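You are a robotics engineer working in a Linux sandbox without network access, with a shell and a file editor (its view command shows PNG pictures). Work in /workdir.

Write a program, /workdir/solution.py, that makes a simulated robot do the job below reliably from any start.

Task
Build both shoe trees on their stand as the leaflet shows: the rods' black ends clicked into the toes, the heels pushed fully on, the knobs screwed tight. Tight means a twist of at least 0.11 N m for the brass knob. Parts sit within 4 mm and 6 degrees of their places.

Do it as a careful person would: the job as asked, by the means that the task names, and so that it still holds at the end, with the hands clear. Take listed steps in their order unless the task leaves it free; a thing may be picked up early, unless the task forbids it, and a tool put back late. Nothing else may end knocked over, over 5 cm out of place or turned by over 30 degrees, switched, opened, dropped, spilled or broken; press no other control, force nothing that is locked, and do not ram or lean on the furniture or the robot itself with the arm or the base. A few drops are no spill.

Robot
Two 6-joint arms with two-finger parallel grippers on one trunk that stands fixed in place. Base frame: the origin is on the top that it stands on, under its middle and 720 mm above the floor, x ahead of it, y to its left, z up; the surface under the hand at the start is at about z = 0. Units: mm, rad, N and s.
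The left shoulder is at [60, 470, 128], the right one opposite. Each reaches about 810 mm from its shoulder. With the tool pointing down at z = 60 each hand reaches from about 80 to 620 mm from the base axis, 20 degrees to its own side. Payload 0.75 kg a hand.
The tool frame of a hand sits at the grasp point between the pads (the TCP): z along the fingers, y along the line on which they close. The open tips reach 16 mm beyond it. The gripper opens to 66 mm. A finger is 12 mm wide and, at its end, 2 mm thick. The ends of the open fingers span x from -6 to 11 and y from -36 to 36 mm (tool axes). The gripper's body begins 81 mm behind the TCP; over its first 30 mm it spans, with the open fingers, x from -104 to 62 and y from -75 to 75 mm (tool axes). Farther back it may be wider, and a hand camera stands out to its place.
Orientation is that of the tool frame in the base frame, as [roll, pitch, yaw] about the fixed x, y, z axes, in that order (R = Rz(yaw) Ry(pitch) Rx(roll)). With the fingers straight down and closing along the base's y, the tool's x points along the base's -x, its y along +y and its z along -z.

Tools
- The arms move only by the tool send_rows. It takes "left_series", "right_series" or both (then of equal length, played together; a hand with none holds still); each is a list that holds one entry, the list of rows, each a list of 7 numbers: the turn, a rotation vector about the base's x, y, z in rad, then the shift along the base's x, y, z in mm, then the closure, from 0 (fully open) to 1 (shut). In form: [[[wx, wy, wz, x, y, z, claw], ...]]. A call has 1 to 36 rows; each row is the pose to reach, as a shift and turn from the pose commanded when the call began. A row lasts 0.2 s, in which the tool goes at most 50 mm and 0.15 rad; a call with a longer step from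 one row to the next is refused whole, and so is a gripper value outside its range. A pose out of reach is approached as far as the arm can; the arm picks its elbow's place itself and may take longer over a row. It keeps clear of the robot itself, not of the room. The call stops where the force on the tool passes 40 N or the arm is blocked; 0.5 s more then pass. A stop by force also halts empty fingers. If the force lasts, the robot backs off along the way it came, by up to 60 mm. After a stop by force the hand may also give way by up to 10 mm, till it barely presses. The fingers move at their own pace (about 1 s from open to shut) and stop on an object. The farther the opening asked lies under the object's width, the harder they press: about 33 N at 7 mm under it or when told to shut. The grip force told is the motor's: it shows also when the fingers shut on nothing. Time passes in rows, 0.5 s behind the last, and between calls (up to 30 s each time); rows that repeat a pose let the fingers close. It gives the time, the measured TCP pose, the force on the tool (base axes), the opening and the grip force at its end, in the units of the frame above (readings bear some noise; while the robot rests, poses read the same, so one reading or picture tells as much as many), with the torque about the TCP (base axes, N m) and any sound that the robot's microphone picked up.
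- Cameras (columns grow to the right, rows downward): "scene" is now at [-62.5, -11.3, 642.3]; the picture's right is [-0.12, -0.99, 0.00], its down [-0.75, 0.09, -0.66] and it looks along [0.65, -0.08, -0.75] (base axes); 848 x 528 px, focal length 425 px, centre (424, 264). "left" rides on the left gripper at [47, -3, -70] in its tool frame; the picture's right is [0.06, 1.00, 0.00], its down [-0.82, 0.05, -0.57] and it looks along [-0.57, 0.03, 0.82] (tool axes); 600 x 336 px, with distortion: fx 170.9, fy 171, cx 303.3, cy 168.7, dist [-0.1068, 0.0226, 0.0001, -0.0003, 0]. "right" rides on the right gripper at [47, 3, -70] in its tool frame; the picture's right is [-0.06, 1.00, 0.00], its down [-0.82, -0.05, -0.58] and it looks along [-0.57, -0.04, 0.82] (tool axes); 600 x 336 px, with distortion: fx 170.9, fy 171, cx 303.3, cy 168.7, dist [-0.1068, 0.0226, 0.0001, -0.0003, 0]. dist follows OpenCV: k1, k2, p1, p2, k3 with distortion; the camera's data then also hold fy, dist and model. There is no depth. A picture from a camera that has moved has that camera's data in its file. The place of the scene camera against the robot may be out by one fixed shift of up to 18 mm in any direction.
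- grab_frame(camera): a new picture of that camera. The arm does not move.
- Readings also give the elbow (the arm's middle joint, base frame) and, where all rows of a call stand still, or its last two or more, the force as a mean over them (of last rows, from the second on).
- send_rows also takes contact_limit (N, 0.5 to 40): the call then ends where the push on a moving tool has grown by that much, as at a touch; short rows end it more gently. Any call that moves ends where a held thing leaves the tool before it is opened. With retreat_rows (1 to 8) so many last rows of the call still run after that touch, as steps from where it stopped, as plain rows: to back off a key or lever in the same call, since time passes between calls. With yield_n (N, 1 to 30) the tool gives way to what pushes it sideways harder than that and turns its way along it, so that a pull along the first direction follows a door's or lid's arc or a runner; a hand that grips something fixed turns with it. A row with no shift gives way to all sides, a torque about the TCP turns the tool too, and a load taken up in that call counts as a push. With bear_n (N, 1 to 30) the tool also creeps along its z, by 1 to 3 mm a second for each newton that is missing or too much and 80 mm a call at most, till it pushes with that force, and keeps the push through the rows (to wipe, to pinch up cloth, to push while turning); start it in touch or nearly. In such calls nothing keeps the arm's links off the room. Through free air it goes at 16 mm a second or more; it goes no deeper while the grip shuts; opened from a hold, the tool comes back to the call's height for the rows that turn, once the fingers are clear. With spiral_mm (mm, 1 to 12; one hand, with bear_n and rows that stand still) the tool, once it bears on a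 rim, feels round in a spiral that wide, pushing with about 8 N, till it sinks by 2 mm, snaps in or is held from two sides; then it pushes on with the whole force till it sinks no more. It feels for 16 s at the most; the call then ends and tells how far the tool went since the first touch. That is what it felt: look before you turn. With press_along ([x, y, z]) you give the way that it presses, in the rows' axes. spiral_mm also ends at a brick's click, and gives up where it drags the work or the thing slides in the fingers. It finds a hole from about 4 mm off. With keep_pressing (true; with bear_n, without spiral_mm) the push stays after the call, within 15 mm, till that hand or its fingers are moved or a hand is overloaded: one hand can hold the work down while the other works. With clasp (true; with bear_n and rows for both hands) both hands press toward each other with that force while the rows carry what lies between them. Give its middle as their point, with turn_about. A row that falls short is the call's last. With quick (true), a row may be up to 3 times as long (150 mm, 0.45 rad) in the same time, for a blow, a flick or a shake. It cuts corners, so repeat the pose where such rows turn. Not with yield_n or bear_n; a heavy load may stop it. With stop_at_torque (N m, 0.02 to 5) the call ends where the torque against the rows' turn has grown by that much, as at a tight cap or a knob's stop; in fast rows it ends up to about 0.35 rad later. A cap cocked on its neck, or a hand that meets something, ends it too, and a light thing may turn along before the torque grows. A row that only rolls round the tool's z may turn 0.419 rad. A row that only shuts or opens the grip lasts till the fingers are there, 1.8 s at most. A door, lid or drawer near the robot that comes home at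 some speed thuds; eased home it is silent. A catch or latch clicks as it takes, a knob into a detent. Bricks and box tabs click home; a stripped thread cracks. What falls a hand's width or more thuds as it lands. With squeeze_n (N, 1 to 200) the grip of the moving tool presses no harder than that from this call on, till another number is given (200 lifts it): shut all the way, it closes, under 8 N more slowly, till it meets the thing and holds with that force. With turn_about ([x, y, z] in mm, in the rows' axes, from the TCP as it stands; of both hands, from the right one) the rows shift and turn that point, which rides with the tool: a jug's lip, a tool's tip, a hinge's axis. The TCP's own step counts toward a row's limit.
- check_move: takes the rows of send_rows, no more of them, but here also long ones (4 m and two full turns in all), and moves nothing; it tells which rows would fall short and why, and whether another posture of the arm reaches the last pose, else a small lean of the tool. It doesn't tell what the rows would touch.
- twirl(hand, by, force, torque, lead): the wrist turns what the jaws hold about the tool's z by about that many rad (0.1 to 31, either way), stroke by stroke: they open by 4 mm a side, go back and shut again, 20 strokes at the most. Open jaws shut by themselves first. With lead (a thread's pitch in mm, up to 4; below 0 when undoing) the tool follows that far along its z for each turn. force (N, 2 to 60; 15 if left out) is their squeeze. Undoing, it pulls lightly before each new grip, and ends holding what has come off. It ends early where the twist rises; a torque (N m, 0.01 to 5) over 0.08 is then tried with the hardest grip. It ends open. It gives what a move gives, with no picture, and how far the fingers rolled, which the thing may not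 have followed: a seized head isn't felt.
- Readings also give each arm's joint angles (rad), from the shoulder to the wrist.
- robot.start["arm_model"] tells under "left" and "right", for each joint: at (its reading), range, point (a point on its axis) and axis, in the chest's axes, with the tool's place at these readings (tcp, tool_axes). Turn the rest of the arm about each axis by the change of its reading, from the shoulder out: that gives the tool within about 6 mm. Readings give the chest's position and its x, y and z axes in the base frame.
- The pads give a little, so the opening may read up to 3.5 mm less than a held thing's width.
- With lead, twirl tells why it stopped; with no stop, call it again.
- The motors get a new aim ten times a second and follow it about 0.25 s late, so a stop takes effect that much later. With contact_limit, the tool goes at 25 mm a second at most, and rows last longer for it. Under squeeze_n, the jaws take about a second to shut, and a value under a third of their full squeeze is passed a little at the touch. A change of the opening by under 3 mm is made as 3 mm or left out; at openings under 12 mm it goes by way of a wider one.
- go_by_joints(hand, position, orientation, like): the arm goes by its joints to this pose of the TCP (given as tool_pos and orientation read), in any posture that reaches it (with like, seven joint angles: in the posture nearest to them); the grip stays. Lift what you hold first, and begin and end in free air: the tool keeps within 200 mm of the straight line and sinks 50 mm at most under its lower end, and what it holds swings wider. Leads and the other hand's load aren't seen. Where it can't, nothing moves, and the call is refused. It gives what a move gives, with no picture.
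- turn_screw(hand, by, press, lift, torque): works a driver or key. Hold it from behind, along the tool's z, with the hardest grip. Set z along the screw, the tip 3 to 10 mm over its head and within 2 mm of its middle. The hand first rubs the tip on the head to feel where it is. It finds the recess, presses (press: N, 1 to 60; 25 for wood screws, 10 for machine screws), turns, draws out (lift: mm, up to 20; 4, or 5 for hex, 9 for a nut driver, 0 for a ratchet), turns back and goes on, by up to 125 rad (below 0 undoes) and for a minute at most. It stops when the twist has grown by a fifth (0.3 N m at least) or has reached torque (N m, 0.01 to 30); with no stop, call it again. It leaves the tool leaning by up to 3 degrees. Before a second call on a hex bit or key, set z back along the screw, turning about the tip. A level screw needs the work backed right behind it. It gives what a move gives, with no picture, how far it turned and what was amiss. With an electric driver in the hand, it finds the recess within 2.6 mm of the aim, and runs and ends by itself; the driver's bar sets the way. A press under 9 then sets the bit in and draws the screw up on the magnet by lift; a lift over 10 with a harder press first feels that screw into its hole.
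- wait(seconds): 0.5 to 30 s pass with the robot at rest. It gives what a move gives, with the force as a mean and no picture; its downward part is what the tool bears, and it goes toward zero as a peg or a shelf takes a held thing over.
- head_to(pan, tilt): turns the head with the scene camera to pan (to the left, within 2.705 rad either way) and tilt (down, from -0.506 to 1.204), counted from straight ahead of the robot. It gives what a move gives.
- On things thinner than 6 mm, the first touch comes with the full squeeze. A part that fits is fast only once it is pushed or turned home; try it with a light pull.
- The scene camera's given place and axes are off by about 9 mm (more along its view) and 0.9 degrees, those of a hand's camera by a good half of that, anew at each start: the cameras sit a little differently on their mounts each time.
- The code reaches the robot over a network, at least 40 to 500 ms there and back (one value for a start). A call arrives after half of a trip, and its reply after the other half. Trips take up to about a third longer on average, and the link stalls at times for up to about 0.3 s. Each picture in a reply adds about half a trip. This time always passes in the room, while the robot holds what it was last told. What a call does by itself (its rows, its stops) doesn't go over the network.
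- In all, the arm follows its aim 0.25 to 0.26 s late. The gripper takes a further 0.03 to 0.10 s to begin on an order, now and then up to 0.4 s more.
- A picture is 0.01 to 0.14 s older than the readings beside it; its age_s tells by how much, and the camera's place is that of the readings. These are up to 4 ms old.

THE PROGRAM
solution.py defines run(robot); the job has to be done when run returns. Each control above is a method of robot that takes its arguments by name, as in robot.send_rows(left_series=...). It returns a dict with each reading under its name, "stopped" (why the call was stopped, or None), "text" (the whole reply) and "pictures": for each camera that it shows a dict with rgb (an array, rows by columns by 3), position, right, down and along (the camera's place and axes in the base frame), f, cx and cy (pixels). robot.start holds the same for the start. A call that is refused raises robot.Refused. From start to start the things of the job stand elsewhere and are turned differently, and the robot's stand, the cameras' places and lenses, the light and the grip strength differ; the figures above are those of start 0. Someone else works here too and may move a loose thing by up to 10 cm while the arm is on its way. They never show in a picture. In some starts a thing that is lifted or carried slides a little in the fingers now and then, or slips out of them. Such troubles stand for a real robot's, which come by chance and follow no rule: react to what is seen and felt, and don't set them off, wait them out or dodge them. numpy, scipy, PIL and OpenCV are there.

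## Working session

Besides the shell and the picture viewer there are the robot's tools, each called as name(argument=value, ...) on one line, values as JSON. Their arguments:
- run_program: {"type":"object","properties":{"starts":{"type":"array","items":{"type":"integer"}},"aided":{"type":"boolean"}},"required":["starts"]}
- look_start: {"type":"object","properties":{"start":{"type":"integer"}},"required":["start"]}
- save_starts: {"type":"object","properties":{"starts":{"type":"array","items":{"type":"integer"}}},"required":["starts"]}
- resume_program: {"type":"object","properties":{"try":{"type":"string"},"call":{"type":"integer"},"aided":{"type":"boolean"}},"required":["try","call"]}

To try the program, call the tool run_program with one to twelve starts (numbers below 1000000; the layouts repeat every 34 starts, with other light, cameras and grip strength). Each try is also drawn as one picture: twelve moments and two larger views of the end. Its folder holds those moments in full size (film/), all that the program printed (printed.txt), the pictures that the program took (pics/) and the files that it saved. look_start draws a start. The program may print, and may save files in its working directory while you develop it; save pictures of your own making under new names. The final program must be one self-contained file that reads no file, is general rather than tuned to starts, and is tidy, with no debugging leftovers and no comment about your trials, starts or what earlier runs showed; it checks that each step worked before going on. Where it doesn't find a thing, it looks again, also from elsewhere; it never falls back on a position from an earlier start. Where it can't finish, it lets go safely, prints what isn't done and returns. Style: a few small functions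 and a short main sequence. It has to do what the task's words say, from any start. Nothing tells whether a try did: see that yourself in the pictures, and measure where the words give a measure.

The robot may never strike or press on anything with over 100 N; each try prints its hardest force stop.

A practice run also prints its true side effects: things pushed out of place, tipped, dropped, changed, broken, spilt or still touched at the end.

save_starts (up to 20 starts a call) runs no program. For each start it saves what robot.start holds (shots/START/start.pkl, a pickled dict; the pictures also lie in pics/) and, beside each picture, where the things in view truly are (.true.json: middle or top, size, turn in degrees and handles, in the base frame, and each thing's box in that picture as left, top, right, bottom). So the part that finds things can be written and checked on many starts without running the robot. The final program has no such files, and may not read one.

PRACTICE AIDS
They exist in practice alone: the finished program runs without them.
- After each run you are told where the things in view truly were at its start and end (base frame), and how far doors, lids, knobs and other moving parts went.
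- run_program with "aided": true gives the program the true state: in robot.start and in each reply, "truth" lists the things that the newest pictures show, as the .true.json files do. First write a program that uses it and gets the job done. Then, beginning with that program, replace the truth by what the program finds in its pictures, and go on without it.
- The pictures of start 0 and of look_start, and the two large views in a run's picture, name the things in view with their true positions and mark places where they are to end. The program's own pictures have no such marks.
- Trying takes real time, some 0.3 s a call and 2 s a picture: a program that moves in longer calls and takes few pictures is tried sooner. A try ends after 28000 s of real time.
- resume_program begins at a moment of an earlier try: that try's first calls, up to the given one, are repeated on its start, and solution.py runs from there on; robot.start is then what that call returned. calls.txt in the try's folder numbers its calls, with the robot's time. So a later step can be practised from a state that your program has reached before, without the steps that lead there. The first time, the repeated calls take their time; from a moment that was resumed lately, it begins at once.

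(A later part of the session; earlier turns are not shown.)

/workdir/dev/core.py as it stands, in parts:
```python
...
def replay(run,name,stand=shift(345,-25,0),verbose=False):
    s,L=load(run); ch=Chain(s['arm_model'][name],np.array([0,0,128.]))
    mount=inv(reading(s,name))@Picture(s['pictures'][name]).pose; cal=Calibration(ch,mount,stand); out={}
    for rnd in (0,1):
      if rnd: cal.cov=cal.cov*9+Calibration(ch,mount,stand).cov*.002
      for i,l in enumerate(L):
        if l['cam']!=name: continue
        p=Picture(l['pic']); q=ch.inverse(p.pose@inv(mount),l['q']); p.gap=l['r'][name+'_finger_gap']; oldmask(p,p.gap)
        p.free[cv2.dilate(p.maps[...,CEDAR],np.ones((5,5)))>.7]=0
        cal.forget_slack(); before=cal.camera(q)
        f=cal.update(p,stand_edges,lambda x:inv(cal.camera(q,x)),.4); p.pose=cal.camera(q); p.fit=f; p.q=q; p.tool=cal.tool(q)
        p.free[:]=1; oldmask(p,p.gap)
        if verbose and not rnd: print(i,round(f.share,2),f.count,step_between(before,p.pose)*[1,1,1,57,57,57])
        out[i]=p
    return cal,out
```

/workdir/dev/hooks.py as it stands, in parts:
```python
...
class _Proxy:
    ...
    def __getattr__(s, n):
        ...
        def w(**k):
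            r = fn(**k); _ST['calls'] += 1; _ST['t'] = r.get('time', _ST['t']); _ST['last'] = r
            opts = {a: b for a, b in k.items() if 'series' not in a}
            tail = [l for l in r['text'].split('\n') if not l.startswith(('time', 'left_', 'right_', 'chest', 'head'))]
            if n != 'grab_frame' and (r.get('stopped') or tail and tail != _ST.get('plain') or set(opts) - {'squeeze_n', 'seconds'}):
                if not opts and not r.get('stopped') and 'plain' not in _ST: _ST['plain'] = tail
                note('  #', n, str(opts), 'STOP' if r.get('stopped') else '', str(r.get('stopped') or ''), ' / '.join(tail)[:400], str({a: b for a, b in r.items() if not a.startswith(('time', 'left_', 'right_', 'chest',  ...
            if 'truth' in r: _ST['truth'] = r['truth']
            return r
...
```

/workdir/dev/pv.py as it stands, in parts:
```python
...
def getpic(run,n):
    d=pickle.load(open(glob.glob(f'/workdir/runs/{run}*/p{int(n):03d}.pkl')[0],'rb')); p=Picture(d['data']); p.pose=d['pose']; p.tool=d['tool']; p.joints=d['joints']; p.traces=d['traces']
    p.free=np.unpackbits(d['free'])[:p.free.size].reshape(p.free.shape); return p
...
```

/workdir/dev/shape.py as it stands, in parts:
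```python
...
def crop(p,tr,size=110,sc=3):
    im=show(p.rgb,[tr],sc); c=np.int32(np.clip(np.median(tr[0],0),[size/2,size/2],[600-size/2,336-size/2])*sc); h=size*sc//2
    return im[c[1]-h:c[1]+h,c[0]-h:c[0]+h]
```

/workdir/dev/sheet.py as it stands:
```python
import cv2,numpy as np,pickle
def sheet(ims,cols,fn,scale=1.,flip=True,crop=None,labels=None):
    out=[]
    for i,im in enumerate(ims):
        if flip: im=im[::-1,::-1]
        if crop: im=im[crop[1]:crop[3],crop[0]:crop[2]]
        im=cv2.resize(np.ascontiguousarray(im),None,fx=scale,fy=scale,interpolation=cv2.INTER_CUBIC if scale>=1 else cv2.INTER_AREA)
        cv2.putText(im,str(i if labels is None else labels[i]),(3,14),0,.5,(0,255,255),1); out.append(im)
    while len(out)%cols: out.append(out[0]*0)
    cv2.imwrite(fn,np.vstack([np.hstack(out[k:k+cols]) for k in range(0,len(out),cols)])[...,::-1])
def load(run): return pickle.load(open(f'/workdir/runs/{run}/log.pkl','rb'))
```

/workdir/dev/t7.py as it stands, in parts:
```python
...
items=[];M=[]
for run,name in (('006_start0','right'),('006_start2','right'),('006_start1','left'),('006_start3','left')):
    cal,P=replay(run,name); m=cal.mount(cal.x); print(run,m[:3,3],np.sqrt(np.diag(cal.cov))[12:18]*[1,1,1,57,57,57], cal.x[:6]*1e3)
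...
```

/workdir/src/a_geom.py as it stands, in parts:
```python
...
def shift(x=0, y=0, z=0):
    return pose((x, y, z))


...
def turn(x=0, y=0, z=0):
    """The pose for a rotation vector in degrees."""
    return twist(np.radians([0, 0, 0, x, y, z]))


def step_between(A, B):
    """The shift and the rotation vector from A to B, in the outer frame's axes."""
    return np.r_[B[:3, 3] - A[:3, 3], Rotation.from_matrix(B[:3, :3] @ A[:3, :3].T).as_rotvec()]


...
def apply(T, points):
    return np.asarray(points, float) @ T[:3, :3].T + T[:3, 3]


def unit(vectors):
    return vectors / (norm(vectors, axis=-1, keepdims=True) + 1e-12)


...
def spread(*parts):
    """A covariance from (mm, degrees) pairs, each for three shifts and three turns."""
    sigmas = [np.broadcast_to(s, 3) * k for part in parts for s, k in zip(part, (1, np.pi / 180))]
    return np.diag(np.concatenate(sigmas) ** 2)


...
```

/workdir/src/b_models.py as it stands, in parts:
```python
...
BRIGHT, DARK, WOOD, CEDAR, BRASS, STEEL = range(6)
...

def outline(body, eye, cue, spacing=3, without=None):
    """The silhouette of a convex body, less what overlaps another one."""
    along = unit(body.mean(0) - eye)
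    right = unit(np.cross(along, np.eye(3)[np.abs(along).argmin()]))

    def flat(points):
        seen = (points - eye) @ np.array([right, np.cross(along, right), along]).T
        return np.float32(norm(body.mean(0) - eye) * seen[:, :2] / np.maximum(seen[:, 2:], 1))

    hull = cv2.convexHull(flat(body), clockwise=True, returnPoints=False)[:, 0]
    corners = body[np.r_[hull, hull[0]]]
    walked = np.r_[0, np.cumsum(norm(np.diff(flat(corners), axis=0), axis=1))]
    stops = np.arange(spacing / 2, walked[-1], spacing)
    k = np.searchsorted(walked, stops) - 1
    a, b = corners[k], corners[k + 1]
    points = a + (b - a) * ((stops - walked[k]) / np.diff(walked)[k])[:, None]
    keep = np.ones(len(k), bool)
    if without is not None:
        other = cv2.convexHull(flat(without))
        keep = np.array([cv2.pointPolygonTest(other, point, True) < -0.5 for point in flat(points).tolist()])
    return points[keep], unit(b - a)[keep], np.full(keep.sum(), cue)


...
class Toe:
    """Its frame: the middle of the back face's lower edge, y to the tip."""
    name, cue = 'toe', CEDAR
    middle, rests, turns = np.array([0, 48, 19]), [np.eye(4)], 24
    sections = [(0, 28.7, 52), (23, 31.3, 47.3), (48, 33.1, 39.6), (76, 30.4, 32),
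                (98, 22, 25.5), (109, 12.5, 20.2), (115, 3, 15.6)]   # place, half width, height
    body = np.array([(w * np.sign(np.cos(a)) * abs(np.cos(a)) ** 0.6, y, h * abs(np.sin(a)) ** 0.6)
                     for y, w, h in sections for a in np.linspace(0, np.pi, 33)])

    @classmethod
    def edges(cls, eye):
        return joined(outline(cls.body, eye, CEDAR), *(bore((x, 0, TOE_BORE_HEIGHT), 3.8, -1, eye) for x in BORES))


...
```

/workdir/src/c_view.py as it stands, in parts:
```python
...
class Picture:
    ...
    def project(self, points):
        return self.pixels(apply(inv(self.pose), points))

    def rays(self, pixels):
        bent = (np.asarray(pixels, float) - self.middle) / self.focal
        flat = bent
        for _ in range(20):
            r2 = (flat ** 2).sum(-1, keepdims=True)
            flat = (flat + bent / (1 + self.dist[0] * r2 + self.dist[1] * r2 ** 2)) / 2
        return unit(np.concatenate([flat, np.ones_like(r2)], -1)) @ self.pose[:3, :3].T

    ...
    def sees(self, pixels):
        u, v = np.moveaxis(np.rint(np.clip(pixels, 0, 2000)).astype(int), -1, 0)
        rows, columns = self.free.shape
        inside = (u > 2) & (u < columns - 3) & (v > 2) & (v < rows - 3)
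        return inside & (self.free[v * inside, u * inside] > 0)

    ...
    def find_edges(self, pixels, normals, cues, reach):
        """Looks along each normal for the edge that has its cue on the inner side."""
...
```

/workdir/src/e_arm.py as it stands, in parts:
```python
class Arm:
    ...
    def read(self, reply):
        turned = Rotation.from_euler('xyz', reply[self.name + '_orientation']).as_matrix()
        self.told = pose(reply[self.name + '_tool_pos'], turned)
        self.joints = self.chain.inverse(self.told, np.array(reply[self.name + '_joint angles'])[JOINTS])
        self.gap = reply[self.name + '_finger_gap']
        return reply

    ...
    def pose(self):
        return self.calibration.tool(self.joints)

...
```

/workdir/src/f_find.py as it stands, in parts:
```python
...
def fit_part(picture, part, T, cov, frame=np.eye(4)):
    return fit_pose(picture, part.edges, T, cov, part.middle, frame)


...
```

```bash
cd /workdir; sed -i "s/if not l.startswith(('time', 'left_', 'right_', 'chest', 'head'))\]/if l.strip() and not l.startswith(('time', 'left', 'right', 'chest', 'head'))]/; s/if not a.startswith(('time', 'left_', 'right_', 'chest'/if not a.startswith(('time', 'left', 'right', 'chest'/" dev/hooks.py; cd runs; grep -v "joints allow" 008_start0/log.txt | sed -n '/> seat_toe/,$p' | cut -c1-210
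```

```text
39 128s > seat_toe  50
39 128s  > find  left Toe [50 200 0]
40 128s   blobs pic18 Toe -> [[-61.4 248.1  28. ] [ 54.  248.8  28. ] [-126.7 -453.9   19. ] [ -37.6 -465.4   19. ]]
40 128s   > examine  left Toe [ 54.  248.8  28. ]
41 133s    move left <13.9 275.6 125.0 | h-38.1 z(0.0 -0.0 -)> -> True err [-0.8  0.8 -0.2  0.4  0.4  0.1] F [-12.9   8.3  -1.8] gap 66.10
42 133s    blobs pic19 Toe -> [[-60.3 249.3  28. ] [ 54.8 250.4  28. ]]
42 133s     fit_part pic19 Toe <61.6 200.8 9.1 | h4.8 z(0.2 -1.5 +)> arr -> Fit(0.93 n100 <61.6 200.8 9.1 | h4.8 z(0.2 -1.5 +)> [ 0. -0. -0.  0. -0.  0.])
42 133s    recognise pic19 Toe [ 54.8 250.4  28. ] -> <61.6 200.8 9.1 | h4.8 z(0.2 -1.5 +)>
42 133s   examine -> <61.6 200.8 9.1 | h4.8 z(0.2 -1.5 +)>
42 133s  find -> <61.6 200.8 9.1 | h4.8 z(0.2 -1.5 +)>
42 133s  > grip  left Toe <61.6 200.8 9.1 | h4.8 z(0.2 -1.5 +)> <59.5 226.5 39.9 | h-85.2 z(1.4 -18.4 -)> 61
43 135s   set_gap left 66 ->  gap 66.10 N 0.00
44 141s   move left <58.2 243.9 110.0 | h-85.2 z(1.4 -18.4 -)> -> True err [-0.6  1.1 -2.  -0.1  0.5  0.2] F [-2.7  0.4  4. ] gap 66.10
45 143s   move left <58.2 243.9 92.1 | h-85.2 z(1.4 -18.4 -)> -> True err [-1.1 -1.4  0.4 -0.2  0.4  0.2] F [ 4.4 -1.4  6.4] gap 66.10
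46 143s   fit_part pic20 Toe <61.6 200.8 9.1 | h4.8 z(0.2 -1.5 +)> arr -> Fit(0.94 n74 <61.7 201.8 10.6 | h5.0 z(0.2 -2.1 +)> [-0.2  0.7  2.   0.6 -0.1  0.2])
47 146s   move left <58.8 233.9 62.6 | h-85.0 z(1.6 -17.8 -)> -> True err [ 0.9  1.3  0.3 -0.2 -0.1 -0.2] F [ 3.5 -0.5  7.2] gap 66.10
50 149s   settle left <58.8 233.9 62.6 | h-85.0 z(1.6 -17.8 -)> 1 -> True err [-0.1  0.9  0.   0.3  0.5  0. ] F [-15.    7.1  -0.9] gap 66.10
51 149s   fit_part pic21 Toe <61.7 201.8 10.6 | h5.0 z(0.2 -2.1 +)> arr -> Fit(0.82 n62 <61.8 202.8 9.6 | h5.0 z(0.4 -1.3 +)> [ 0.3  1.3 -1.7 -0.9  0.2 -0. ])
52 152s   move left <59.7 228.7 40.3 | h-85.0 z(1.3 -18.7 -)> -> True err [-0.   0.  -0.   0.2  0.  -0.1] F [ 4.2 -1.2  6.1] gap 66.10
52 152s   settle left <59.7 228.7 40.3 | h-85.0 z(1.3 -18.7 -)> 1 -> True err [-0.   0.  -0.   0.2  0.  -0.1] F [ 4.2 -1.2  6.1] gap 66.10
53 154s   set_gap left 0 ->  gap 62.90 N 33.20
53 154s  grip -> <-15.0 0.1 37.3 | h-90.1 z(-19.8 0.0 -)>
54 156s  move left <59.3 228.6 94.8 | h-85.2 z(1.3 -18.8 -)> -> True err [-0.8  1.6 -1.2  0.1  0.   0. ] F [ -1.3   1.8 -11. ] gap 62.90
55 156s  fit_part pic22 Toe <-15.0 0.1 37.3 | h-90.1 z(-19.8 0.0 -)> arr <58.5 229.8 94.0 | h-85.2 z(1.2 -18.7 -)> -> Fit(0.74 n43 <-14.5 -0.1 36.7 | h-89.9 z(-19.4 0.1 -)> [ 0.7 -0.  -0.4  0.1 -0.4  0.1])
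56 160s  move left <50.0 41.8 92.4 | h-89.9 z(0.1 -19.4 -)> -> True err [-0.7  0.3 -5.   0.6  0.3 -0.1] F [-10.9  13.7  -1.3] gap 62.90
57 162s  move left <50.0 41.8 68.4 | h-89.9 z(0.1 -19.4 -)> -> True err [ 1.   0.2 -0.5 -0.2  0.1  0.4] F [ 3.3 -5.2  5.8] gap 62.90
58 162s  fit_part pic23 Toe <-14.5 -0.1 36.7 | h-89.9 z(-19.4 0.1 -)> arr <51.1 41.9 68.0 | h-89.6 z(0.0 -19.6 -)> -> Fit(0.75 n45 <-14.9 -0.2 36.7 | h-89.8 z(-19.1 0.3 -)> [-0.2  0.1  0.2  0.2 -0.3  0. ])
64 170s  settle left <50.0 42.1 65.4 | h-89.8 z(0.3 -19.1 -)> 0.50 -> False err [ 1.3  0.9 -0.6  0.3  0.3  0. ] F [-10.9  11.3  -1.5] gap 62.90
66 173s  move left <50.0 42.1 54.4 | h-89.8 z(0.3 -19.1 -)> -> True err [ 0.8  0.4  1.8 -0.1 -0.1 -0.2] F [11.9 -9.3 14.8] gap 62.60
67 173s  fit_part pic25 Toe <-14.9 -0.2 36.7 | h-89.8 z(-19.1 0.3 -)> arr <51.0 42.1 56.2 | h-90.0 z(0.4 -19.3 -)> -> Fit(0.73 n43 <-14.5 -0.2 36.5 | h-89.7 z(-20.0 0.0 -)> [-0.2 -0.  -0.8 -0.2  0.9  0.2])
67 173s  toe at <51.0 16.3 26.6 | h-0.3 z(-0.4 -0.7 +)>
68 175s  set_gap left 66 ->  gap 66.10 N 0.20
69 177s  move left <48.8 61.4 110.2 | h-90.0 z(0.5 -19.2 -)> -> True err [ 0.4 -1.3 -0.3  0.2 -0.2  0.2] F [-1.  -0.7 -8. ] gap 66.10
70 177s  fit_part pic26 Toe <50.0 16.0 26.6 | h-0.0 z(0.0 0.0 +)> arr -> Fit(0.84 n67 <49.3 16.3 26.4 | h-0.1 z(0.4 -2.2 +)> [-0.5 -0.5  1.7  2.2  0.4 -0.1])
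70 177s seat_toe -> None
70 177s > seat_toe  -50
70 177s  > find  left Toe [-50 200 0]
71 177s   blobs pic27 Toe -> [[-61.6 247.9  28. ] [-126.8 -454.1   19. ] [ -37.4 -465.6   19. ]]
71 177s   > examine  left Toe [-61.6 247.9  28. ]
72 183s    move left <-94.9 282.8 125.0 | h-50.6 z(0.0 -0.0 -)> -> True err [ 0.9  1.   4.8 -0.1 -0.8  0.1] F [ 11. -10.   1.] gap 66.10
73 183s    blobs pic28 Toe -> [[-60.3 250.7  28. ]]
73 183s     fit_part pic28 Toe <-62.4 200.5 10.5 | h-5.5 z(-1.6 0.0 +)> arr -> Fit(1.00 n107 <-62.4 200.5 10.5 | h-5.5 z(-1.6 0.0 +)> [-0.  0.  0. -0.  0. -0.])
73 183s    recognise pic28 Toe [-60.3 250.7  28. ] -> <-62.4 200.5 10.5 | h-5.5 z(-1.6 0.0 +)>
73 183s   examine -> <-62.4 200.5 10.5 | h-5.5 z(-1.6 0.0 +)>
73 183s  find -> <-62.4 200.5 10.5 | h-5.5 z(-1.6 0.0 +)>
73 183s  > grip  left Toe <-62.4 200.5 10.5 | h-5.5 z(-1.6 0.0 +)> <-60.7 227.1 40.7 | h-95.5 z(-0.4 -19.9 -)> 61
74 185s   set_gap left 66 ->  gap 66.10 N 0.10
75 192s   move left <-60.4 245.8 110.0 | h-95.5 z(-0.4 -19.9 -)> -> True err [-2.5 -0.3  0.2 -0.2  0.5  0. ] F [ 2.4 -3.5  7.7] gap 66.10
76 194s   move left <-60.4 245.8 92.4 | h-95.5 z(-0.4 -19.9 -)> -> True err [-0.1 -0.1  1.3 -0.3 -0.1  0.1] F [ 2.7 -1.1  7.5] gap 66.10
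77 194s   fit_part pic29 Toe <-62.4 200.5 10.5 | h-5.5 z(-1.6 0.0 +)> arr -> Fit(0.89 n70 <-60.9 201.8 10.3 | h-4.5 z(-2.2 -1.5 +)> [ 0.6  0.8  1.   1.5 -0.6  1. ])
78 197s   move left <-60.1 234.5 62.0 | h-94.6 z(0.5 -18.4 -)> -> True err [-0.6 -0.6  1.1  0.2 -0.3 -0.3] F [ 2.9 -2.   7.4] gap 66.10
82 202s   settle left <-60.1 234.5 62.0 | h-94.6 z(0.5 -18.4 -)> 1 -> True err [-0.3 -0.6  0.3 -0.2  0.4  0.1] F [ 1.  -2.2  4. ] gap 66.10
83 202s   fit_part pic30 Toe <-60.9 201.8 10.3 | h-4.5 z(-2.2 -1.5 +)> arr -> Fit(0.83 n62 <-61.3 202.4 10.2 | h-4.7 z(-1.6 -0.5 +)> [-0.1  0.9 -0.9 -1.   0.7 -0.1])
84 204s   move left <-60.0 228.7 40.6 | h-94.7 z(-0.1 -19.4 -)> -> True err [-0.9 -1.1  0.8  0.2  0.2  0.1] F [ 2.7 -0.8  6.9] gap 66.10
85 206s   settle left <-60.0 228.7 40.6 | h-94.7 z(-0.1 -19.4 -)> 1 -> True err [ 0.2 -0.3 -0.1 -0.1 -0.1 -0.3] F [ 3.3 -2.7  7.5] gap 66.10
86 208s   set_gap left 0 ->  gap 62.30 N 32.90
86 208s  grip -> <-14.4 -0.1 37.2 | h-90.3 z(-20.1 0.1 -)>
87 210s  move left <-59.7 228.8 95.2 | h-94.7 z(-0.1 -19.5 -)> -> True err [-1.4 -0.1 -2.7  0.3  0.2 -0.2] F [ -0.7   1.4 -11.8] gap 62.30
88 210s  fit_part pic31 Toe <-14.4 -0.1 37.2 | h-90.3 z(-20.1 0.1 -)> arr <-60.9 228.7 93.0 | h-94.9 z(-0.4 -19.3 -)> -> Fit(0.73 n43 <-13.8 0.4 37.4 | h-90.5 z(-19.8 0.6 -)> [ 0.8  0.6  0.4  0.4 -0.3 -0.3])
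89 214s  move left <-50.6 41.7 93.1 | h-90.4 z(0.4 -19.8 -)> -> True err [ 1.2  1.7 -3.5  0.7 -0.2 -0.2] F [-9.7 16.6 -3.2] gap 62.30
90 216s  move left <-50.6 41.7 69.1 | h-90.4 z(0.4 -19.8 -)> -> True err [ 0.3  0.7  0.1  0.3 -0.   0.1] F [ 2.4 -4.4  5.8] gap 62.30
91 216s  fit_part pic32 Toe <-13.8 0.4 37.4 | h-90.5 z(-19.8 0.6 -)> arr <-50.3 42.4 69.2 | h-90.4 z(0.5 -19.6 -)> -> Fit(0.76 n45 <-14.2 0.3 37.5 | h-90.3 z(-19.7 0.9 -)> [-0.3  0.1  0.2  0.4 -0.1  0. ])
97 224s  settle left <-50.6 42.0 66.1 | h-90.3 z(0.8 -19.7 -)> 0.50 -> False err [ 0.1 -1.   0.4 -0.2  0.   0.1] F [-4.7  7.1 -1.3] gap 62.30
99 227s  move left <-50.6 42.0 55.1 | h-90.3 z(0.8 -19.7 -)> -> True err [ 0.8 -1.7  6.7 -0.8  0.1  0.4] F [ 4.9 -7.  14.4] gap 62.30
100 227s  fit_part pic34 Toe <-14.2 0.3 37.5 | h-90.3 z(-19.7 0.9 -)> arr <-49.6 40.0 61.8 | h-89.9 z(0.9 -20.7 -)> -> Fit(0.66 n39 <-16.7 0.3 37.4 | h-90.4 z(-18.8 1.1 -)> [-2.  -0.   0.5  0.1 -0.9 -0.1])
100 227s  toe at <-48.9 11.2 32.7 | h0.5 z(0.2 1.9 +)>
101 229s  set_gap left 66 ->  gap 66.10 N 0.00
102 231s  move left <-50.2 62.0 112.8 | h-89.9 z(0.9 -19.9 -)> -> True err [-0.5  1.7 -5.6  0.5 -0.1 -0. ] F [-2.2 -0.4 -9.3] gap 66.10
103 231s  fit_part pic35 Toe <-50.0 16.0 26.6 | h-0.0 z(0.0 0.0 +)> arr -> Fit(0.76 n64 <-49.2 17.2 33.0 | h0.3 z(-0.5 3.9 +)> [ 0.4  2.4  3.1 -3.9 -0.5  0.3])
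103 231s seat_toe -> None
104 238s move left <-86.6 312.7 290.0 | h-41.2 z(0.0 -0.0 -)> -> True err [ 0.5 -1.8  1.9  0.3 -0.  -0.2] F [ -0.1  -0.5 -10.7] gap 66.10
104 238s CHECKPOINT toes call 104
104 238s END cpu 21.32
```

```bash
cd /workdir/runs; ls -d 007*; head -42 007_start0/log.txt | cut -c1-150; cat 008_start0/calls.txt | sed -n 58,66p | cut -c1-300
```

```text
007_start0
right go [ 345. -100.  200.] err [-1.6 -0.8  2.6] [-0.5  1.2 -0.1] lagerr [  3.3 -10.6  25.1 -11.6 -34.8   0.1] sg [-1.  1.  1.  1. -1. -1.] F [-2.3 -
right go [345. -80.  90.] err [-2.3 -3.   1.8] [-0.2  0.4  0.2] lagerr [  1.3  10.3 -11.   -3.6  -5.7   6. ] sg [ 1.  1.  1. -1. -1.  1.] F [1.4 1.7 5
zero [0. 0. 0. 0. 0. 0.] [ 0.7  0.8  0.1 -1.2  0.7  1. ] [1.6 1.9 5.6]
zero [0. 0. 0. 0. 0. 0.] [0.4 1.6 0.2 0.4 1.1 0.3] [1.1 0.2 5. ]
zero [0. 0. 0. 0. 0. 0.] [ 0.6  1.2  2.1  0.4 -0.5  0.5] [ 1.3 -0.3  5. ]
zero [0. 0. 0. 0. 0. 0.] [ 0.9  1.7  2.8 -0.8 -0.   1.1] [ 0.6 -1.6  4.1]
j2 [0. 0. 3. 0. 0. 0.] [ 1.   2.3  3.1 -0.8 -1.   1.2] [1.3 3.1 5.1]
j2 [0. 0. 6. 0. 0. 0.] [ 1.4  1.9 11.8 -0.3 -6.5  1.5] [3.2 4.3 5.4]
j2 [0. 0. 9. 0. 0. 0.] [ 1.2  2.3 11.8 -0.9 -6.1  1.5] [1.4 0.9 5.7]
j2 [ 0.  0. 12.  0.  0.  0.] [ 1.6  2.3 17.7  0.3 -8.6  0.5] [2.1 4.  3.3]
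j2 [ 0.  0. 15.  0.  0.  0.] [ 0.9  3.  22.3  0.6 -7.4 -0.2] [3.3 4.5 3.6]
j2 [ 0.  0. 18.  0.  0.  0.] [ 1.3  2.3 24.1 -1.1 -9.7  0.6] [1.  1.1 3.7]
j2 [ 0.  0. 21.  0.  0.  0.] [ 1.1  3.6 24.1  0.7 -8.4 -2. ] [-1.5 -0.2  2.9]
j2 [ 0.  0. 18.  0.  0.  0.] [ 1.1  3.8 24.4  0.1 -8.2 -1.8] [-5.6 -9.1 -0.3]
j2 [ 0.  0. 15.  0.  0.  0.] [ 1.7  3.7 23.9 -0.7 -3.2 -1. ] [-10.5 -14.3  -2.7]
j2 [ 0.  0. 12.  0.  0.  0.] [ 2.2  5.  16.4 -1.1  0.1 -0.4] [-10.7 -15.2  -3. ]
j2 [0. 0. 9. 0. 0. 0.] [ 2.2  5.8 15.2 -1.1  0.6 -0.3] [-5.1 -7.   1.2]
j2 [0. 0. 6. 0. 0. 0.] [ 1.5  7.1  7.   0.5  3.7 -1.5] [ -9.7 -13.   -1.7]
j2 [0. 0. 3. 0. 0. 0.] [ 1.7  7.3  5.3 -0.5  3.2 -1. ] [-10.6 -14.9  -2. ]
j2 [0. 0. 0. 0. 0. 0.] [ 3.2  7.6  4.5 -3.   2.   1. ] [-2.4 -4.4  2. ]
j2 [ 0.  0. -3.  0.  0.  0.] [ 3.9  7.3  4.1 -1.1  0.1  1.3] [-3.  -3.8  1.3]
j2 [ 0.  0. -6.  0.  0.  0.] [3.4 8.8 0.3 0.1 0.9 0.5] [-10.  -12.3  -2.4]
j4 [ 0.  0. -6.  0.  3.  0.] [ 4.2  8.6 -0.  -1.6  0.3  1.6] [ -9.5 -13.1  -2.4]
j4 [ 0.  0. -6.  0.  6.  0.] [ 3.5  7.7  1.5 -0.3 -1.9  0.6] [-2.  -1.7  1. ]
j4 [ 0.  0. -6.  0.  9.  0.] [ 3.3  7.6  1.7 -1.   3.8 -1.4] [ -7.7 -10.9  -2.2]
j4 [ 0.  0. -6.  0. 12.  0.] [ 3.2  8.   0.7 -1.   4.4 -1.5] [-4.7 -3.8 -0.8]
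j4 [ 0.  0. -6.  0. 15.  0.] [ 2.9  7.9  0.8 -0.9  4.3  0.2] [-3.7 -4.5 -0.5]
j4 [ 0.  0. -6.  0. 18.  0.] [ 3.1  8.2  0.4 -2.8  6.9 -1.1] [1.7 3.2 0.6]
j4 [ 0.  0. -6.  0. 21.  0.] [ 3.   9.3 -0.8 -3.2  9.1  0.9] [2.1 3.6 2.4]
j4 [ 0.  0. -6.  0. 18.  0.] [ 3.   9.5 -0.4 -3.6 10.7  1. ] [-3.7 -5.  -1.3]
j4 [ 0.  0. -6.  0. 15.  0.] [ 2.7  9.4 -0.5 -3.6 11.   0.7] [-3.6 -5.7 -2.1]
j4 [ 0.  0. -6.  0. 12.  0.] [ 2.7  9.4 -0.5 -3.6 10.9 -1.2] [-4.6 -6.4 -3.3]
j4 [ 0.  0. -6.  0.  9.  0.] [ 2.5  9.5 -1.  -3.6 11.4 -1.4] [ -7.8 -10.7  -2.2]
j4 [ 0.  0. -6.  0.  6.  0.] [ 2.5 10.  -1.9 -0.6  7.7 -2.3] [-0.3  1.3  0.4]
j4 [ 0.  0. -6.  0.  3.  0.] [ 2.6 10.1 -2.5 -0.6  8.2 -2.2] [ -7.2 -10.7  -0.9]
j4 [ 0.  0. -6.  0.  0.  0.] [ 2.  10.  -2.3  0.   2.4 -3. ] [-1.   0.2  1.9]
j4 [ 0.  0. -6.  0. -3.  0.] [ 1.8 10.2 -2.7  0.   2.5 -3.1] [-4.9 -6.4  0.2]
j4 [ 0.  0. -6.  0. -6.  0.] [ 1.1  9.3 -1.2  1.6 -6.8 -4.3] [0.3 2.1 2.3]
j0 [ 3.  0. -6.  0. -6.  0.] [ 1.3  9.2 -0.7  0.6 -9.2 -3.9] [2.  2.6 3.5]
j0 [ 6.  0. -6.  0. -6.  0.] [ 2.9 10.1 -1.2  0.6 -9.7 -2.3] [ 0.8 -1.2  2.4]
j0 [ 9.  0. -6.  0. -6.  0.] [ 5.2 10.3 -1.3  1.4 -9.2 -3.2] [ 1.  -0.1  2.2]
j0 [12.  0. -6.  0. -6.  0.] [  7.7  10.2  -0.3   1.4 -10.   -2.7] [-3.3 -6.3 -1.5]
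58 162.7 s grab_frame
59 164.3 s send_rows
60 165.5 s send_rows
61 166.8 s send_rows
62 168.0 s send_rows
63 169.2 s send_rows
64 170.4 s send_rows
65 170.7 s grab_frame
66 173.4 s send_rows
```

```bash
cd /workdir/dev; python pv.py 008_start0 19 20 21 22 25 26 34 35 -c 260
```

```text
(no output)
```

View /workdir/v/a.png

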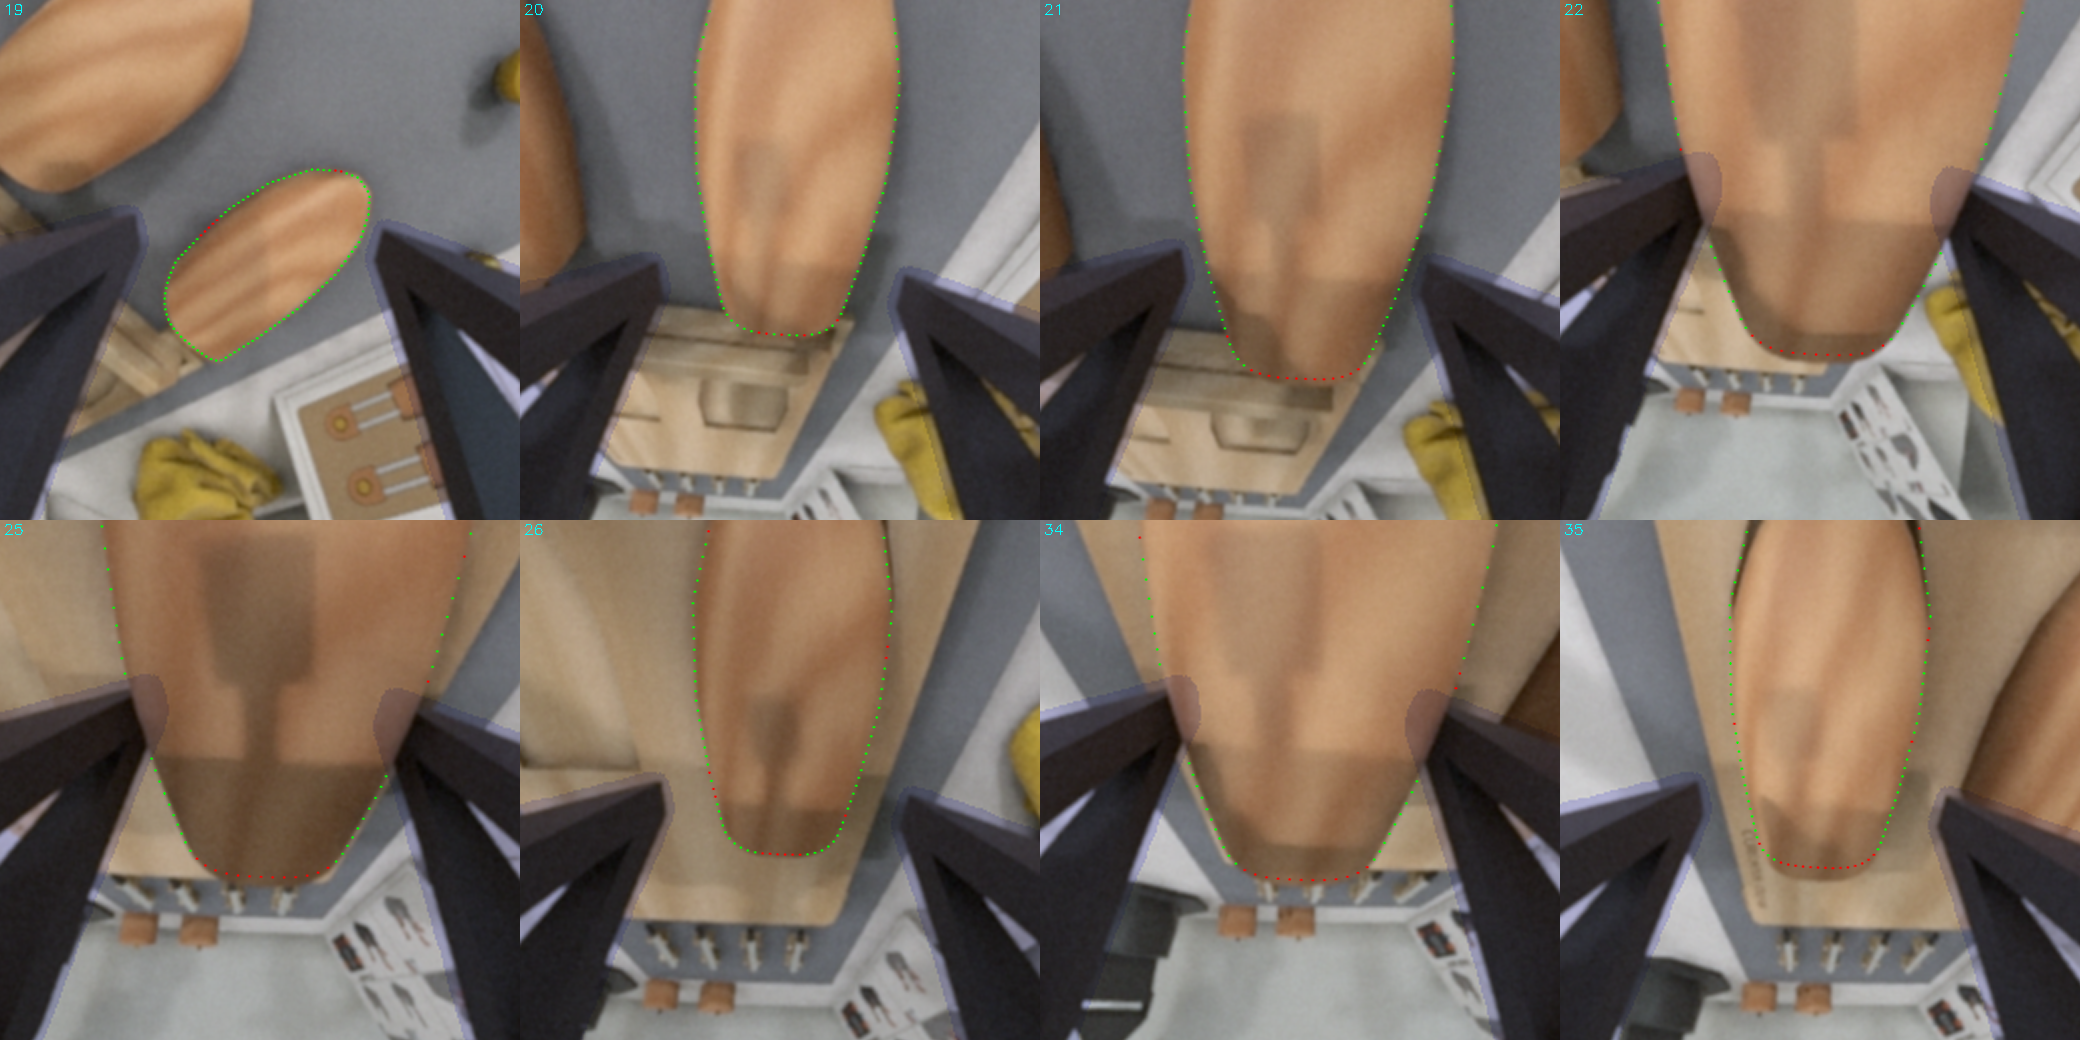

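```bash
cd /workdir/dev; sed -i 's/cal.forget_slack(); before=cal.camera(q)/before=cal.camera(q); p.joints=q/; s/f=cal.update(p,stand_edges,lambda x:inv(cal.camera(q,x)),.4);/f=cal.fit_stand(p);/' core.py
cat > t11.py <<'E'
from shape import *
from pv import getpic
import re
obs=[]
def TT(k): return shift(57*k,257,9)@turn(z=5*k)@shift(0,-57.5,0)
for run in ('006_start1','006_start3'):
    cal,P=replay(run,'left'); obs+=[(P[i],TT(k)) for i in (2,3,4,5,6,7,8,9,15,17,18,19,20,21,22,23) for k in (-1,1)]
for run in ('008_start0','008_start5'):
    for l in open(f'/workdir/runs/{run}/log.txt'):
        m=re.search(r'fit_part pic(\d+) Toe <(-?[\d.]+) (20\d|19\d)',l)
        if m: obs+=[(getpic(run,m[1]),TT(np.sign(float(m[2]))))]*2
print(len(obs))
SK=np.array([0,23,48,76,98,109,115.]); ang=np.linspace(0,np.pi,49)
def body(g):
    return np.vstack([np.c_[w*np.sign(np.cos(ang))*np.abs(np.cos(ang))**g[14],np.full(49,y),g[16]+(h-g[16])*np.abs(np.sin(ang))**g[15]] for y,w,h in zip(SK+np.r_[0,g[17:22],0],g[:7],g[7:14])]+
      [[(s*(w-g[22]),y,0) for y,w in zip(SK+np.r_[0,g[17:22],0],g[:7]) for s in (-1,1)]])
S=np.array(Toe.sections); g=np.r_[S[:,1],S[:,2],.6,.6,1,np.zeros(5),0]; g0=g.copy(); sig=np.r_[[3]*14,.3,.3,4,[4]*5,1]
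off=np.zeros((len(obs),3))
for rng in (5,4,3,3):
    M=[]
    for k,(p,T) in enumerate(obs):
        T=shift(*off[k])@T; eye=apply(inv(T),p.pose[:3,3]); X,D,C=outline(body(g),eye,CEDAR,3); cam=apply(inv(p.pose)@T,X)
        if cam[:,2].min()<10: continue
        px=p.project(apply(T,X)); n=unit(p.project(apply(T,X+D*.3))-px)[:,::-1]*[-1,1]; f,ok=p.find_edges(px,n,C,np.full(len(X),rng)); ok&=p.sees(px)
        if ok.sum()<10: continue
        r=p.rays(f[ok])@T[:3,:3]; N=unit(np.cross(r,D[ok])); N*=-np.sign(N@(Toe.middle-eye))[:,None]
        M.append((k,N,eye,170/norm(cam[ok],axis=1),T[:3,:3]))
    def res(x,upd=False):
        B=body(x); out=[]
        for k,N,eye,sc,R in M:
            e=((B-eye)@N.T).max(0)*sc; A=N*sc[:,None]; w=1/(1+(e/1.)**2)/8
            d=-np.linalg.solve((A.T*w)@A/.3**2+np.eye(3)/.4**2,(A.T*w)@e/.3**2+R.T@off[k]/.4**2); out.append(e+A@d)
            if upd: off[k]+=R@d
        return np.r_[np.concatenate(out),(x-g0)/sig]
    r=least_squares(res,g,loss='cauchy',f_scale=.5,max_nfev=12,diff_step=None); g=r.x; e=res(g,True); print(len(e),np.median(np.abs(e)).round(3),np.mean(np.abs(e)>1).round(3))
print(g[:7],g[7:14],g[14:17],g[17:],off.std(0),off.mean(0))
E
time python t11.py
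```

```text
88
6934 0.201 0.047
6829 0.187 0.039
6833 0.186 0.035
6848 0.178 0.033
[29.12 31.51 32.71 30.31 22.88 12.71  4.39] [54.28 49.23 41.15 31.19 24.87 20.09 15.8 ] [ 0.71  0.96 14.23] [ 1.2   0.45  0.25 -1.92 -0.43  0.71] [0.24 0.32 0.25] [-0.    0.36  0.26]
real	1m52.256s
user	1m52.496s
sys	0m1.694s
```

```bash
cd /workdir/dev; cat > t12.py <<'E'
from shape import *
from pv import getpic
def TT(k): return shift(57*k,257,9)@turn(z=5*k)@shift(0,-57.5,0)
g=np.r_[[29.12,31.51,32.71,30.31,22.88,12.71,4.39],[54.28,49.23,41.15,31.19,24.87,20.09,15.8],.71,.96,14.23,1.2,.45,.25,-1.92,-.43,.71]
SK=np.array([0,23,48,76,98,109,115.]); ang=np.linspace(0,np.pi,49)
def body(g):
    return np.vstack([np.c_[w*np.sign(np.cos(ang))*np.abs(np.cos(ang))**g[14],np.full(49,y),g[16]+(h-g[16])*np.abs(np.sin(ang))**g[15]] for y,w,h in zip(SK+np.r_[0,g[17:22],0],g[:7],g[7:14])]+
      [[(s*(w-g[22]),y,0) for y,w in zip(SK+np.r_[0,g[17:22],0],g[:7]) for s in (-1,1)]])
cal,P=replay('006_start1','left'); ims=[]
sc=[]
for i,p in P.items():
  for k in (-1,1):
    e=apply(inv(TT(k)),p.pose[:3,3])-Toe.middle; c=p.project(apply(TT(k),Toe.middle))
    if p.sees(c[None])[0] and norm(e)<230: sc.append((e[2]/norm(e),i,k,e.round()))
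sc.sort(key=lambda t:t[0]); print(sc[:10])
for _,i,k,_e in sc[:8]:
    p=P[i]; T=TT(k); X=outline(body(g),apply(inv(T),p.pose[:3,3]),CEDAR,4)[0]; px=p.project(apply(T,X))
    ims.append(crop(p,(px,None,[1]*len(px)),130,3))
sheet(ims,4,'/workdir/v/a.png')
E
python t12.py
```

```text
[(np.float64(0.4318902585876096), 7, -1, array([-17., 200.,  96.])), (np.float64(0.4887416912215196), 4, -1, array([-158.,   -6.,   88.])), (np.float64(0.634143796912122), 5, 1, array([-167.,   22.,  138.])), (np.float64(0.7260102224613456), 21, 1, array([ -14., -125.,  133.])), (np.float64(0.7305681256687575), 19, -1, array([  11., -125.,  134.])), (np.float64(0.770657317062085), 9, 1, array([-114.,   38.,  145.])), (np.float64(0.7922113994505671), 6, -1, array([-12., 127., 166.])), (np.float64(0.8176007657043136), 22, 1, array([-114.,   -3.,  162.])), (np.float64(0.842200547153588), 20, -1, array([ 10., -86., 135.])), (np.float64(0.8722512729496684), 2, -1, array([-92.,  -0., 164.]))]
```

View /workdir/v/a.png

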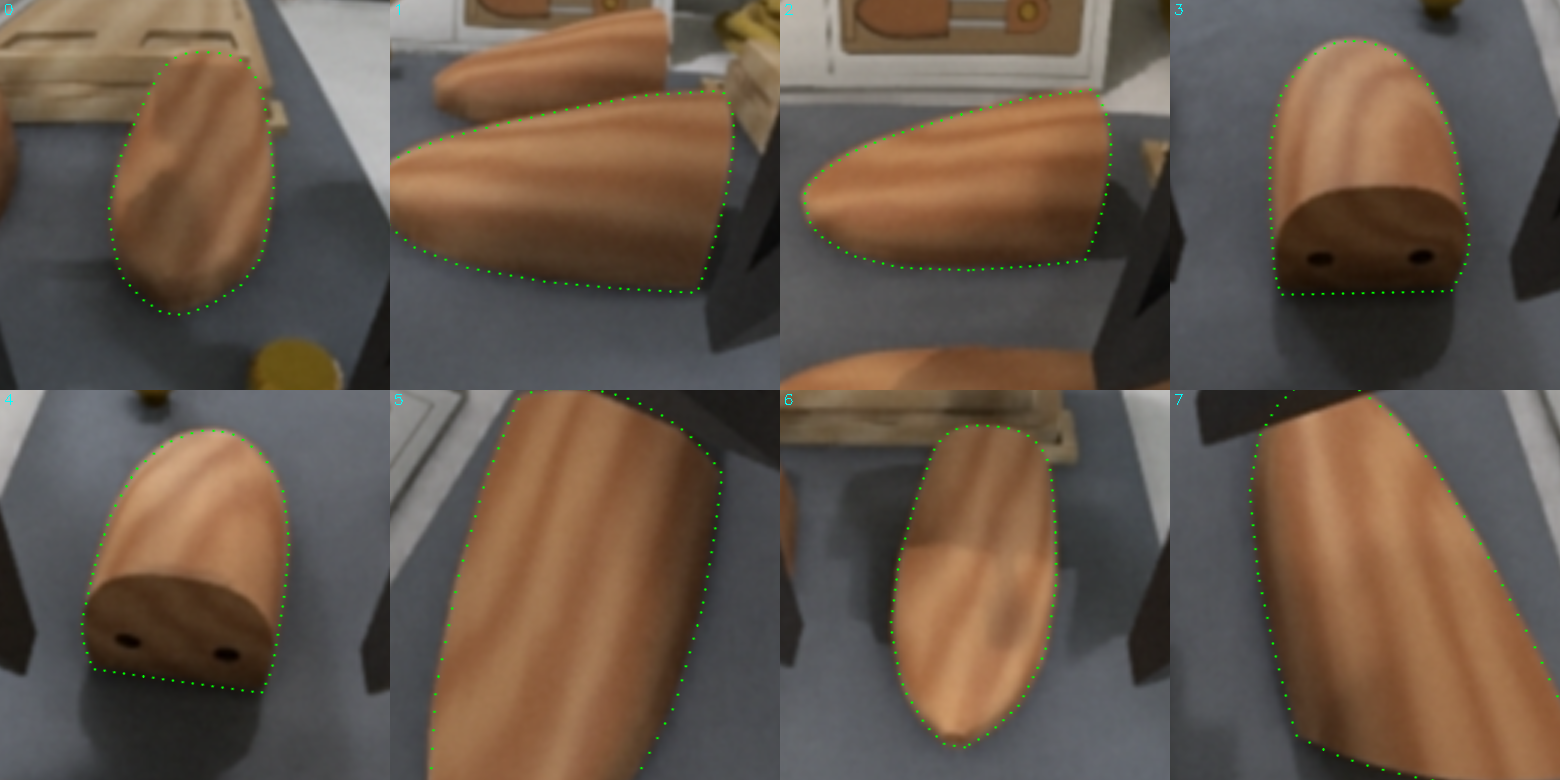

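```bash
cd /workdir/dev; python - <<'E'
s=open('t11.py').read()
a=s.index("def body(g)"); b=s.index("off=np.zeros")
s=s[:a]+'''ang=np.linspace(0,np.pi/2,14)
def body(g):
    out=[]
    for y,w,h,lo in zip(SK+np.r_[g[22],g[17:22],0],g[:7],g[7:14],np.r_[0,0,0,g[24:28]]):
        c=lo+g[16]*(h-lo)
        for s in (-1,1):
            out.append(np.c_[s*w*np.abs(np.cos(ang))**g[14],np.full(14,y),c+(h-c)*np.sin(ang)**g[15]])
            out.append(np.c_[s*w*np.abs(np.cos(ang))**g[23],np.full(14,y),c-(c-lo)*np.sin(ang)**g[23]])
    return np.vstack(out)
g=np.r_[[29.12,31.51,32.71,30.31,22.88,12.71,4.39],[53,49.23,41.15,31.19,24.87,20.09,15.8],.8,.9,.4,np.zeros(5),0,.2,0,0,1,2]; g0=g.copy(); sig=np.r_[[3]*14,.3,.3,.2,[4]*5,1,.2,2,3,4,4]
'''+s[b:]
s=s.replace("(5,4,3,3)","(4,3,3)").replace("max_nfev=12","max_nfev=8").replace("CEDAR,3)","CEDAR,5)")
open('t11.py','w').write(s)
E
OMP_NUM_THREADS=1 python t11.py
```

```text
88
4326 0.235 0.049
4341 0.2 0.038
4331 0.169 0.035
[28.81 31.21 33.   30.29 23.2  12.44  4.62] [55.   50.23 42.22 32.46 26.56 19.73 17.02] [0.75 0.93 0.31] [ 0.92  1.28 -1.   -0.4   0.62  0.79  0.12  6.02  3.24 12.32  1.31] [0.18 0.19 0.2 ] [-0.1   0.06  0.09]
```

```bash
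cd /workdir; python - <<'E'
s=open('src/b_models.py').read()
a=s.index("    sections = [(0, 28.7"); b=s.index("    @classmethod",a)
s=s[:a]+'''    sections = [(0.6, 28.9, 54.7), (24, 31.3, 49.8), (49, 32.9, 41.8), (75, 30.3, 32),
                (97.5, 23, 25.8), (109.5, 12.5, 19.9), (115, 4.5, 16.5)]   # place, half width, height
    arch = [(0.97, 0), *((np.cos(a) ** 0.74, 0.3 + 0.7 * np.sin(a) ** 0.94) for a in np.linspace(0, 1.57, 14))]
    body = np.vstack([np.insert(np.multiply(arch, (side * w, h)), 1, y, 1)
                      for arch, (y, w, h) in itertools.product([arch], sections) for side in (-1, 1)])

'''+s[b:]
open('src/b_models.py','w').write(s)
s=open('src/b_models.py').read()
a=s.index("    sections = [(0.6"); b=s.index("    @classmethod",a)
s=s[:a]+'''    body = domed((0.6, 28.9, 54.7), (24, 31.3, 49.8), (49, 32.9, 41.8), (75, 30.3, 32),
                 (97.5, 23, 25.8), (109.5, 12.5, 19.9), (115, 4.5, 16.5))

'''+s[b:]
s=s.replace('''def outline(body''','''def domed(*sections):
    """A body with a flat underside along y, from (place, half width, height) sections."""
    arch = [(0.97, 0), *((np.cos(a) ** 0.74, 0.3 + 0.7 * np.sin(a) ** 0.94) for a in np.linspace(0, 1.57, 14))]
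    return np.array([(side * u * w, y, v * h) for y, w, h in sections for u, v in arch for side in (-1, 1)])


def outline(body''')
open('src/b_models.py','w').write(s)
E
cd dev; cat > t13.py <<'E'
from shape import *
from pv import getpic
import re
def TT(k): return shift(57*k,257,9)@turn(z=5*k)@shift(0,-57.5,0)
for run in ('008_start0','008_start5'):
    for l in open(f'/workdir/runs/{run}/log.txt'):
        m=re.search(r'fit_part pic(\d+) Toe <(-?[\d.]+) (20\d|19\d)',l)
        if m:
            T=TT(np.sign(float(m[2]))); p=getpic(run,m[1]); o=[]
            for cov in spread((2,2.5)),spread(((2,2,.7),(.4,.4,2.5))):
                f=fit_part(p,Toe,T,cov); o+=[round(f.share,2),(step_between(T,f.pose)*[1,1,1,57,57,57]).round(1)]
            print(m[1],*o)
E
python t13.py
```

```text
19 0.94 [-1.3  1.3  0.9  0.6  0.3 -0.8] 0.94 [-1.1  1.   1.   0.1 -0.  -0.9]
20 0.96 [ 0.   2.2  1.2  1.7 -0.5  0.2] 0.96 [-0.3  2.4  1.9  0.1 -0.   0. ]
21 0.97 [ 0.5  2.6  0.3  2.  -0.9  0.3] 0.97 [-0.   3.1  1.2  0.3 -0.   0. ]
28 1.0 [-1.6  1.2  0.9  0.8  0.8 -0.9] 1.0 [-1.5  0.9  1.2  0.   0.1 -1.1]
29 0.97 [ 0.2  2.1  0.9  1.2 -0.3 -0. ] 0.98 [ 0.2  2.   1.4  0.1 -0.  -0. ]
30 0.97 [-0.1  2.2  0.7  1.7 -0.1 -0.1] 0.96 [-0.   2.8  1.3  0.3 -0.1 -0.2]
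17 0.94 [-1.5  0.9  1.3  0.6  0.2 -0.8] 0.94 [-1.4  0.6  1.3  0.1 -0.  -1. ]
18 0.94 [-0.1  2.2  0.8  1.5 -0.3  0.2] 0.96 [-0.3  2.4  1.5  0.1  0.   0.1]
19 0.92 [-0.8  1.9  0.2  2.2  0.5 -0.2] 0.93 [-0.6  3.1  1.1  0.4  0.1 -0.1]
26 1.0 [-1.3  1.   1.2  0.8  0.6 -0.8] 0.99 [-1.2  0.8  1.4  0.2  0.  -1. ]
27 0.96 [-0.   1.5  0.8  1.2 -0.9  0.2] 0.96 [-0.3  1.9  1.3  0.2 -0.1  0. ]
28 0.97 [-0.2  2.3  1.   1.3 -0.6 -0. ] 0.95 [-0.4  2.9  1.5  0.2 -0.  -0.2]
```

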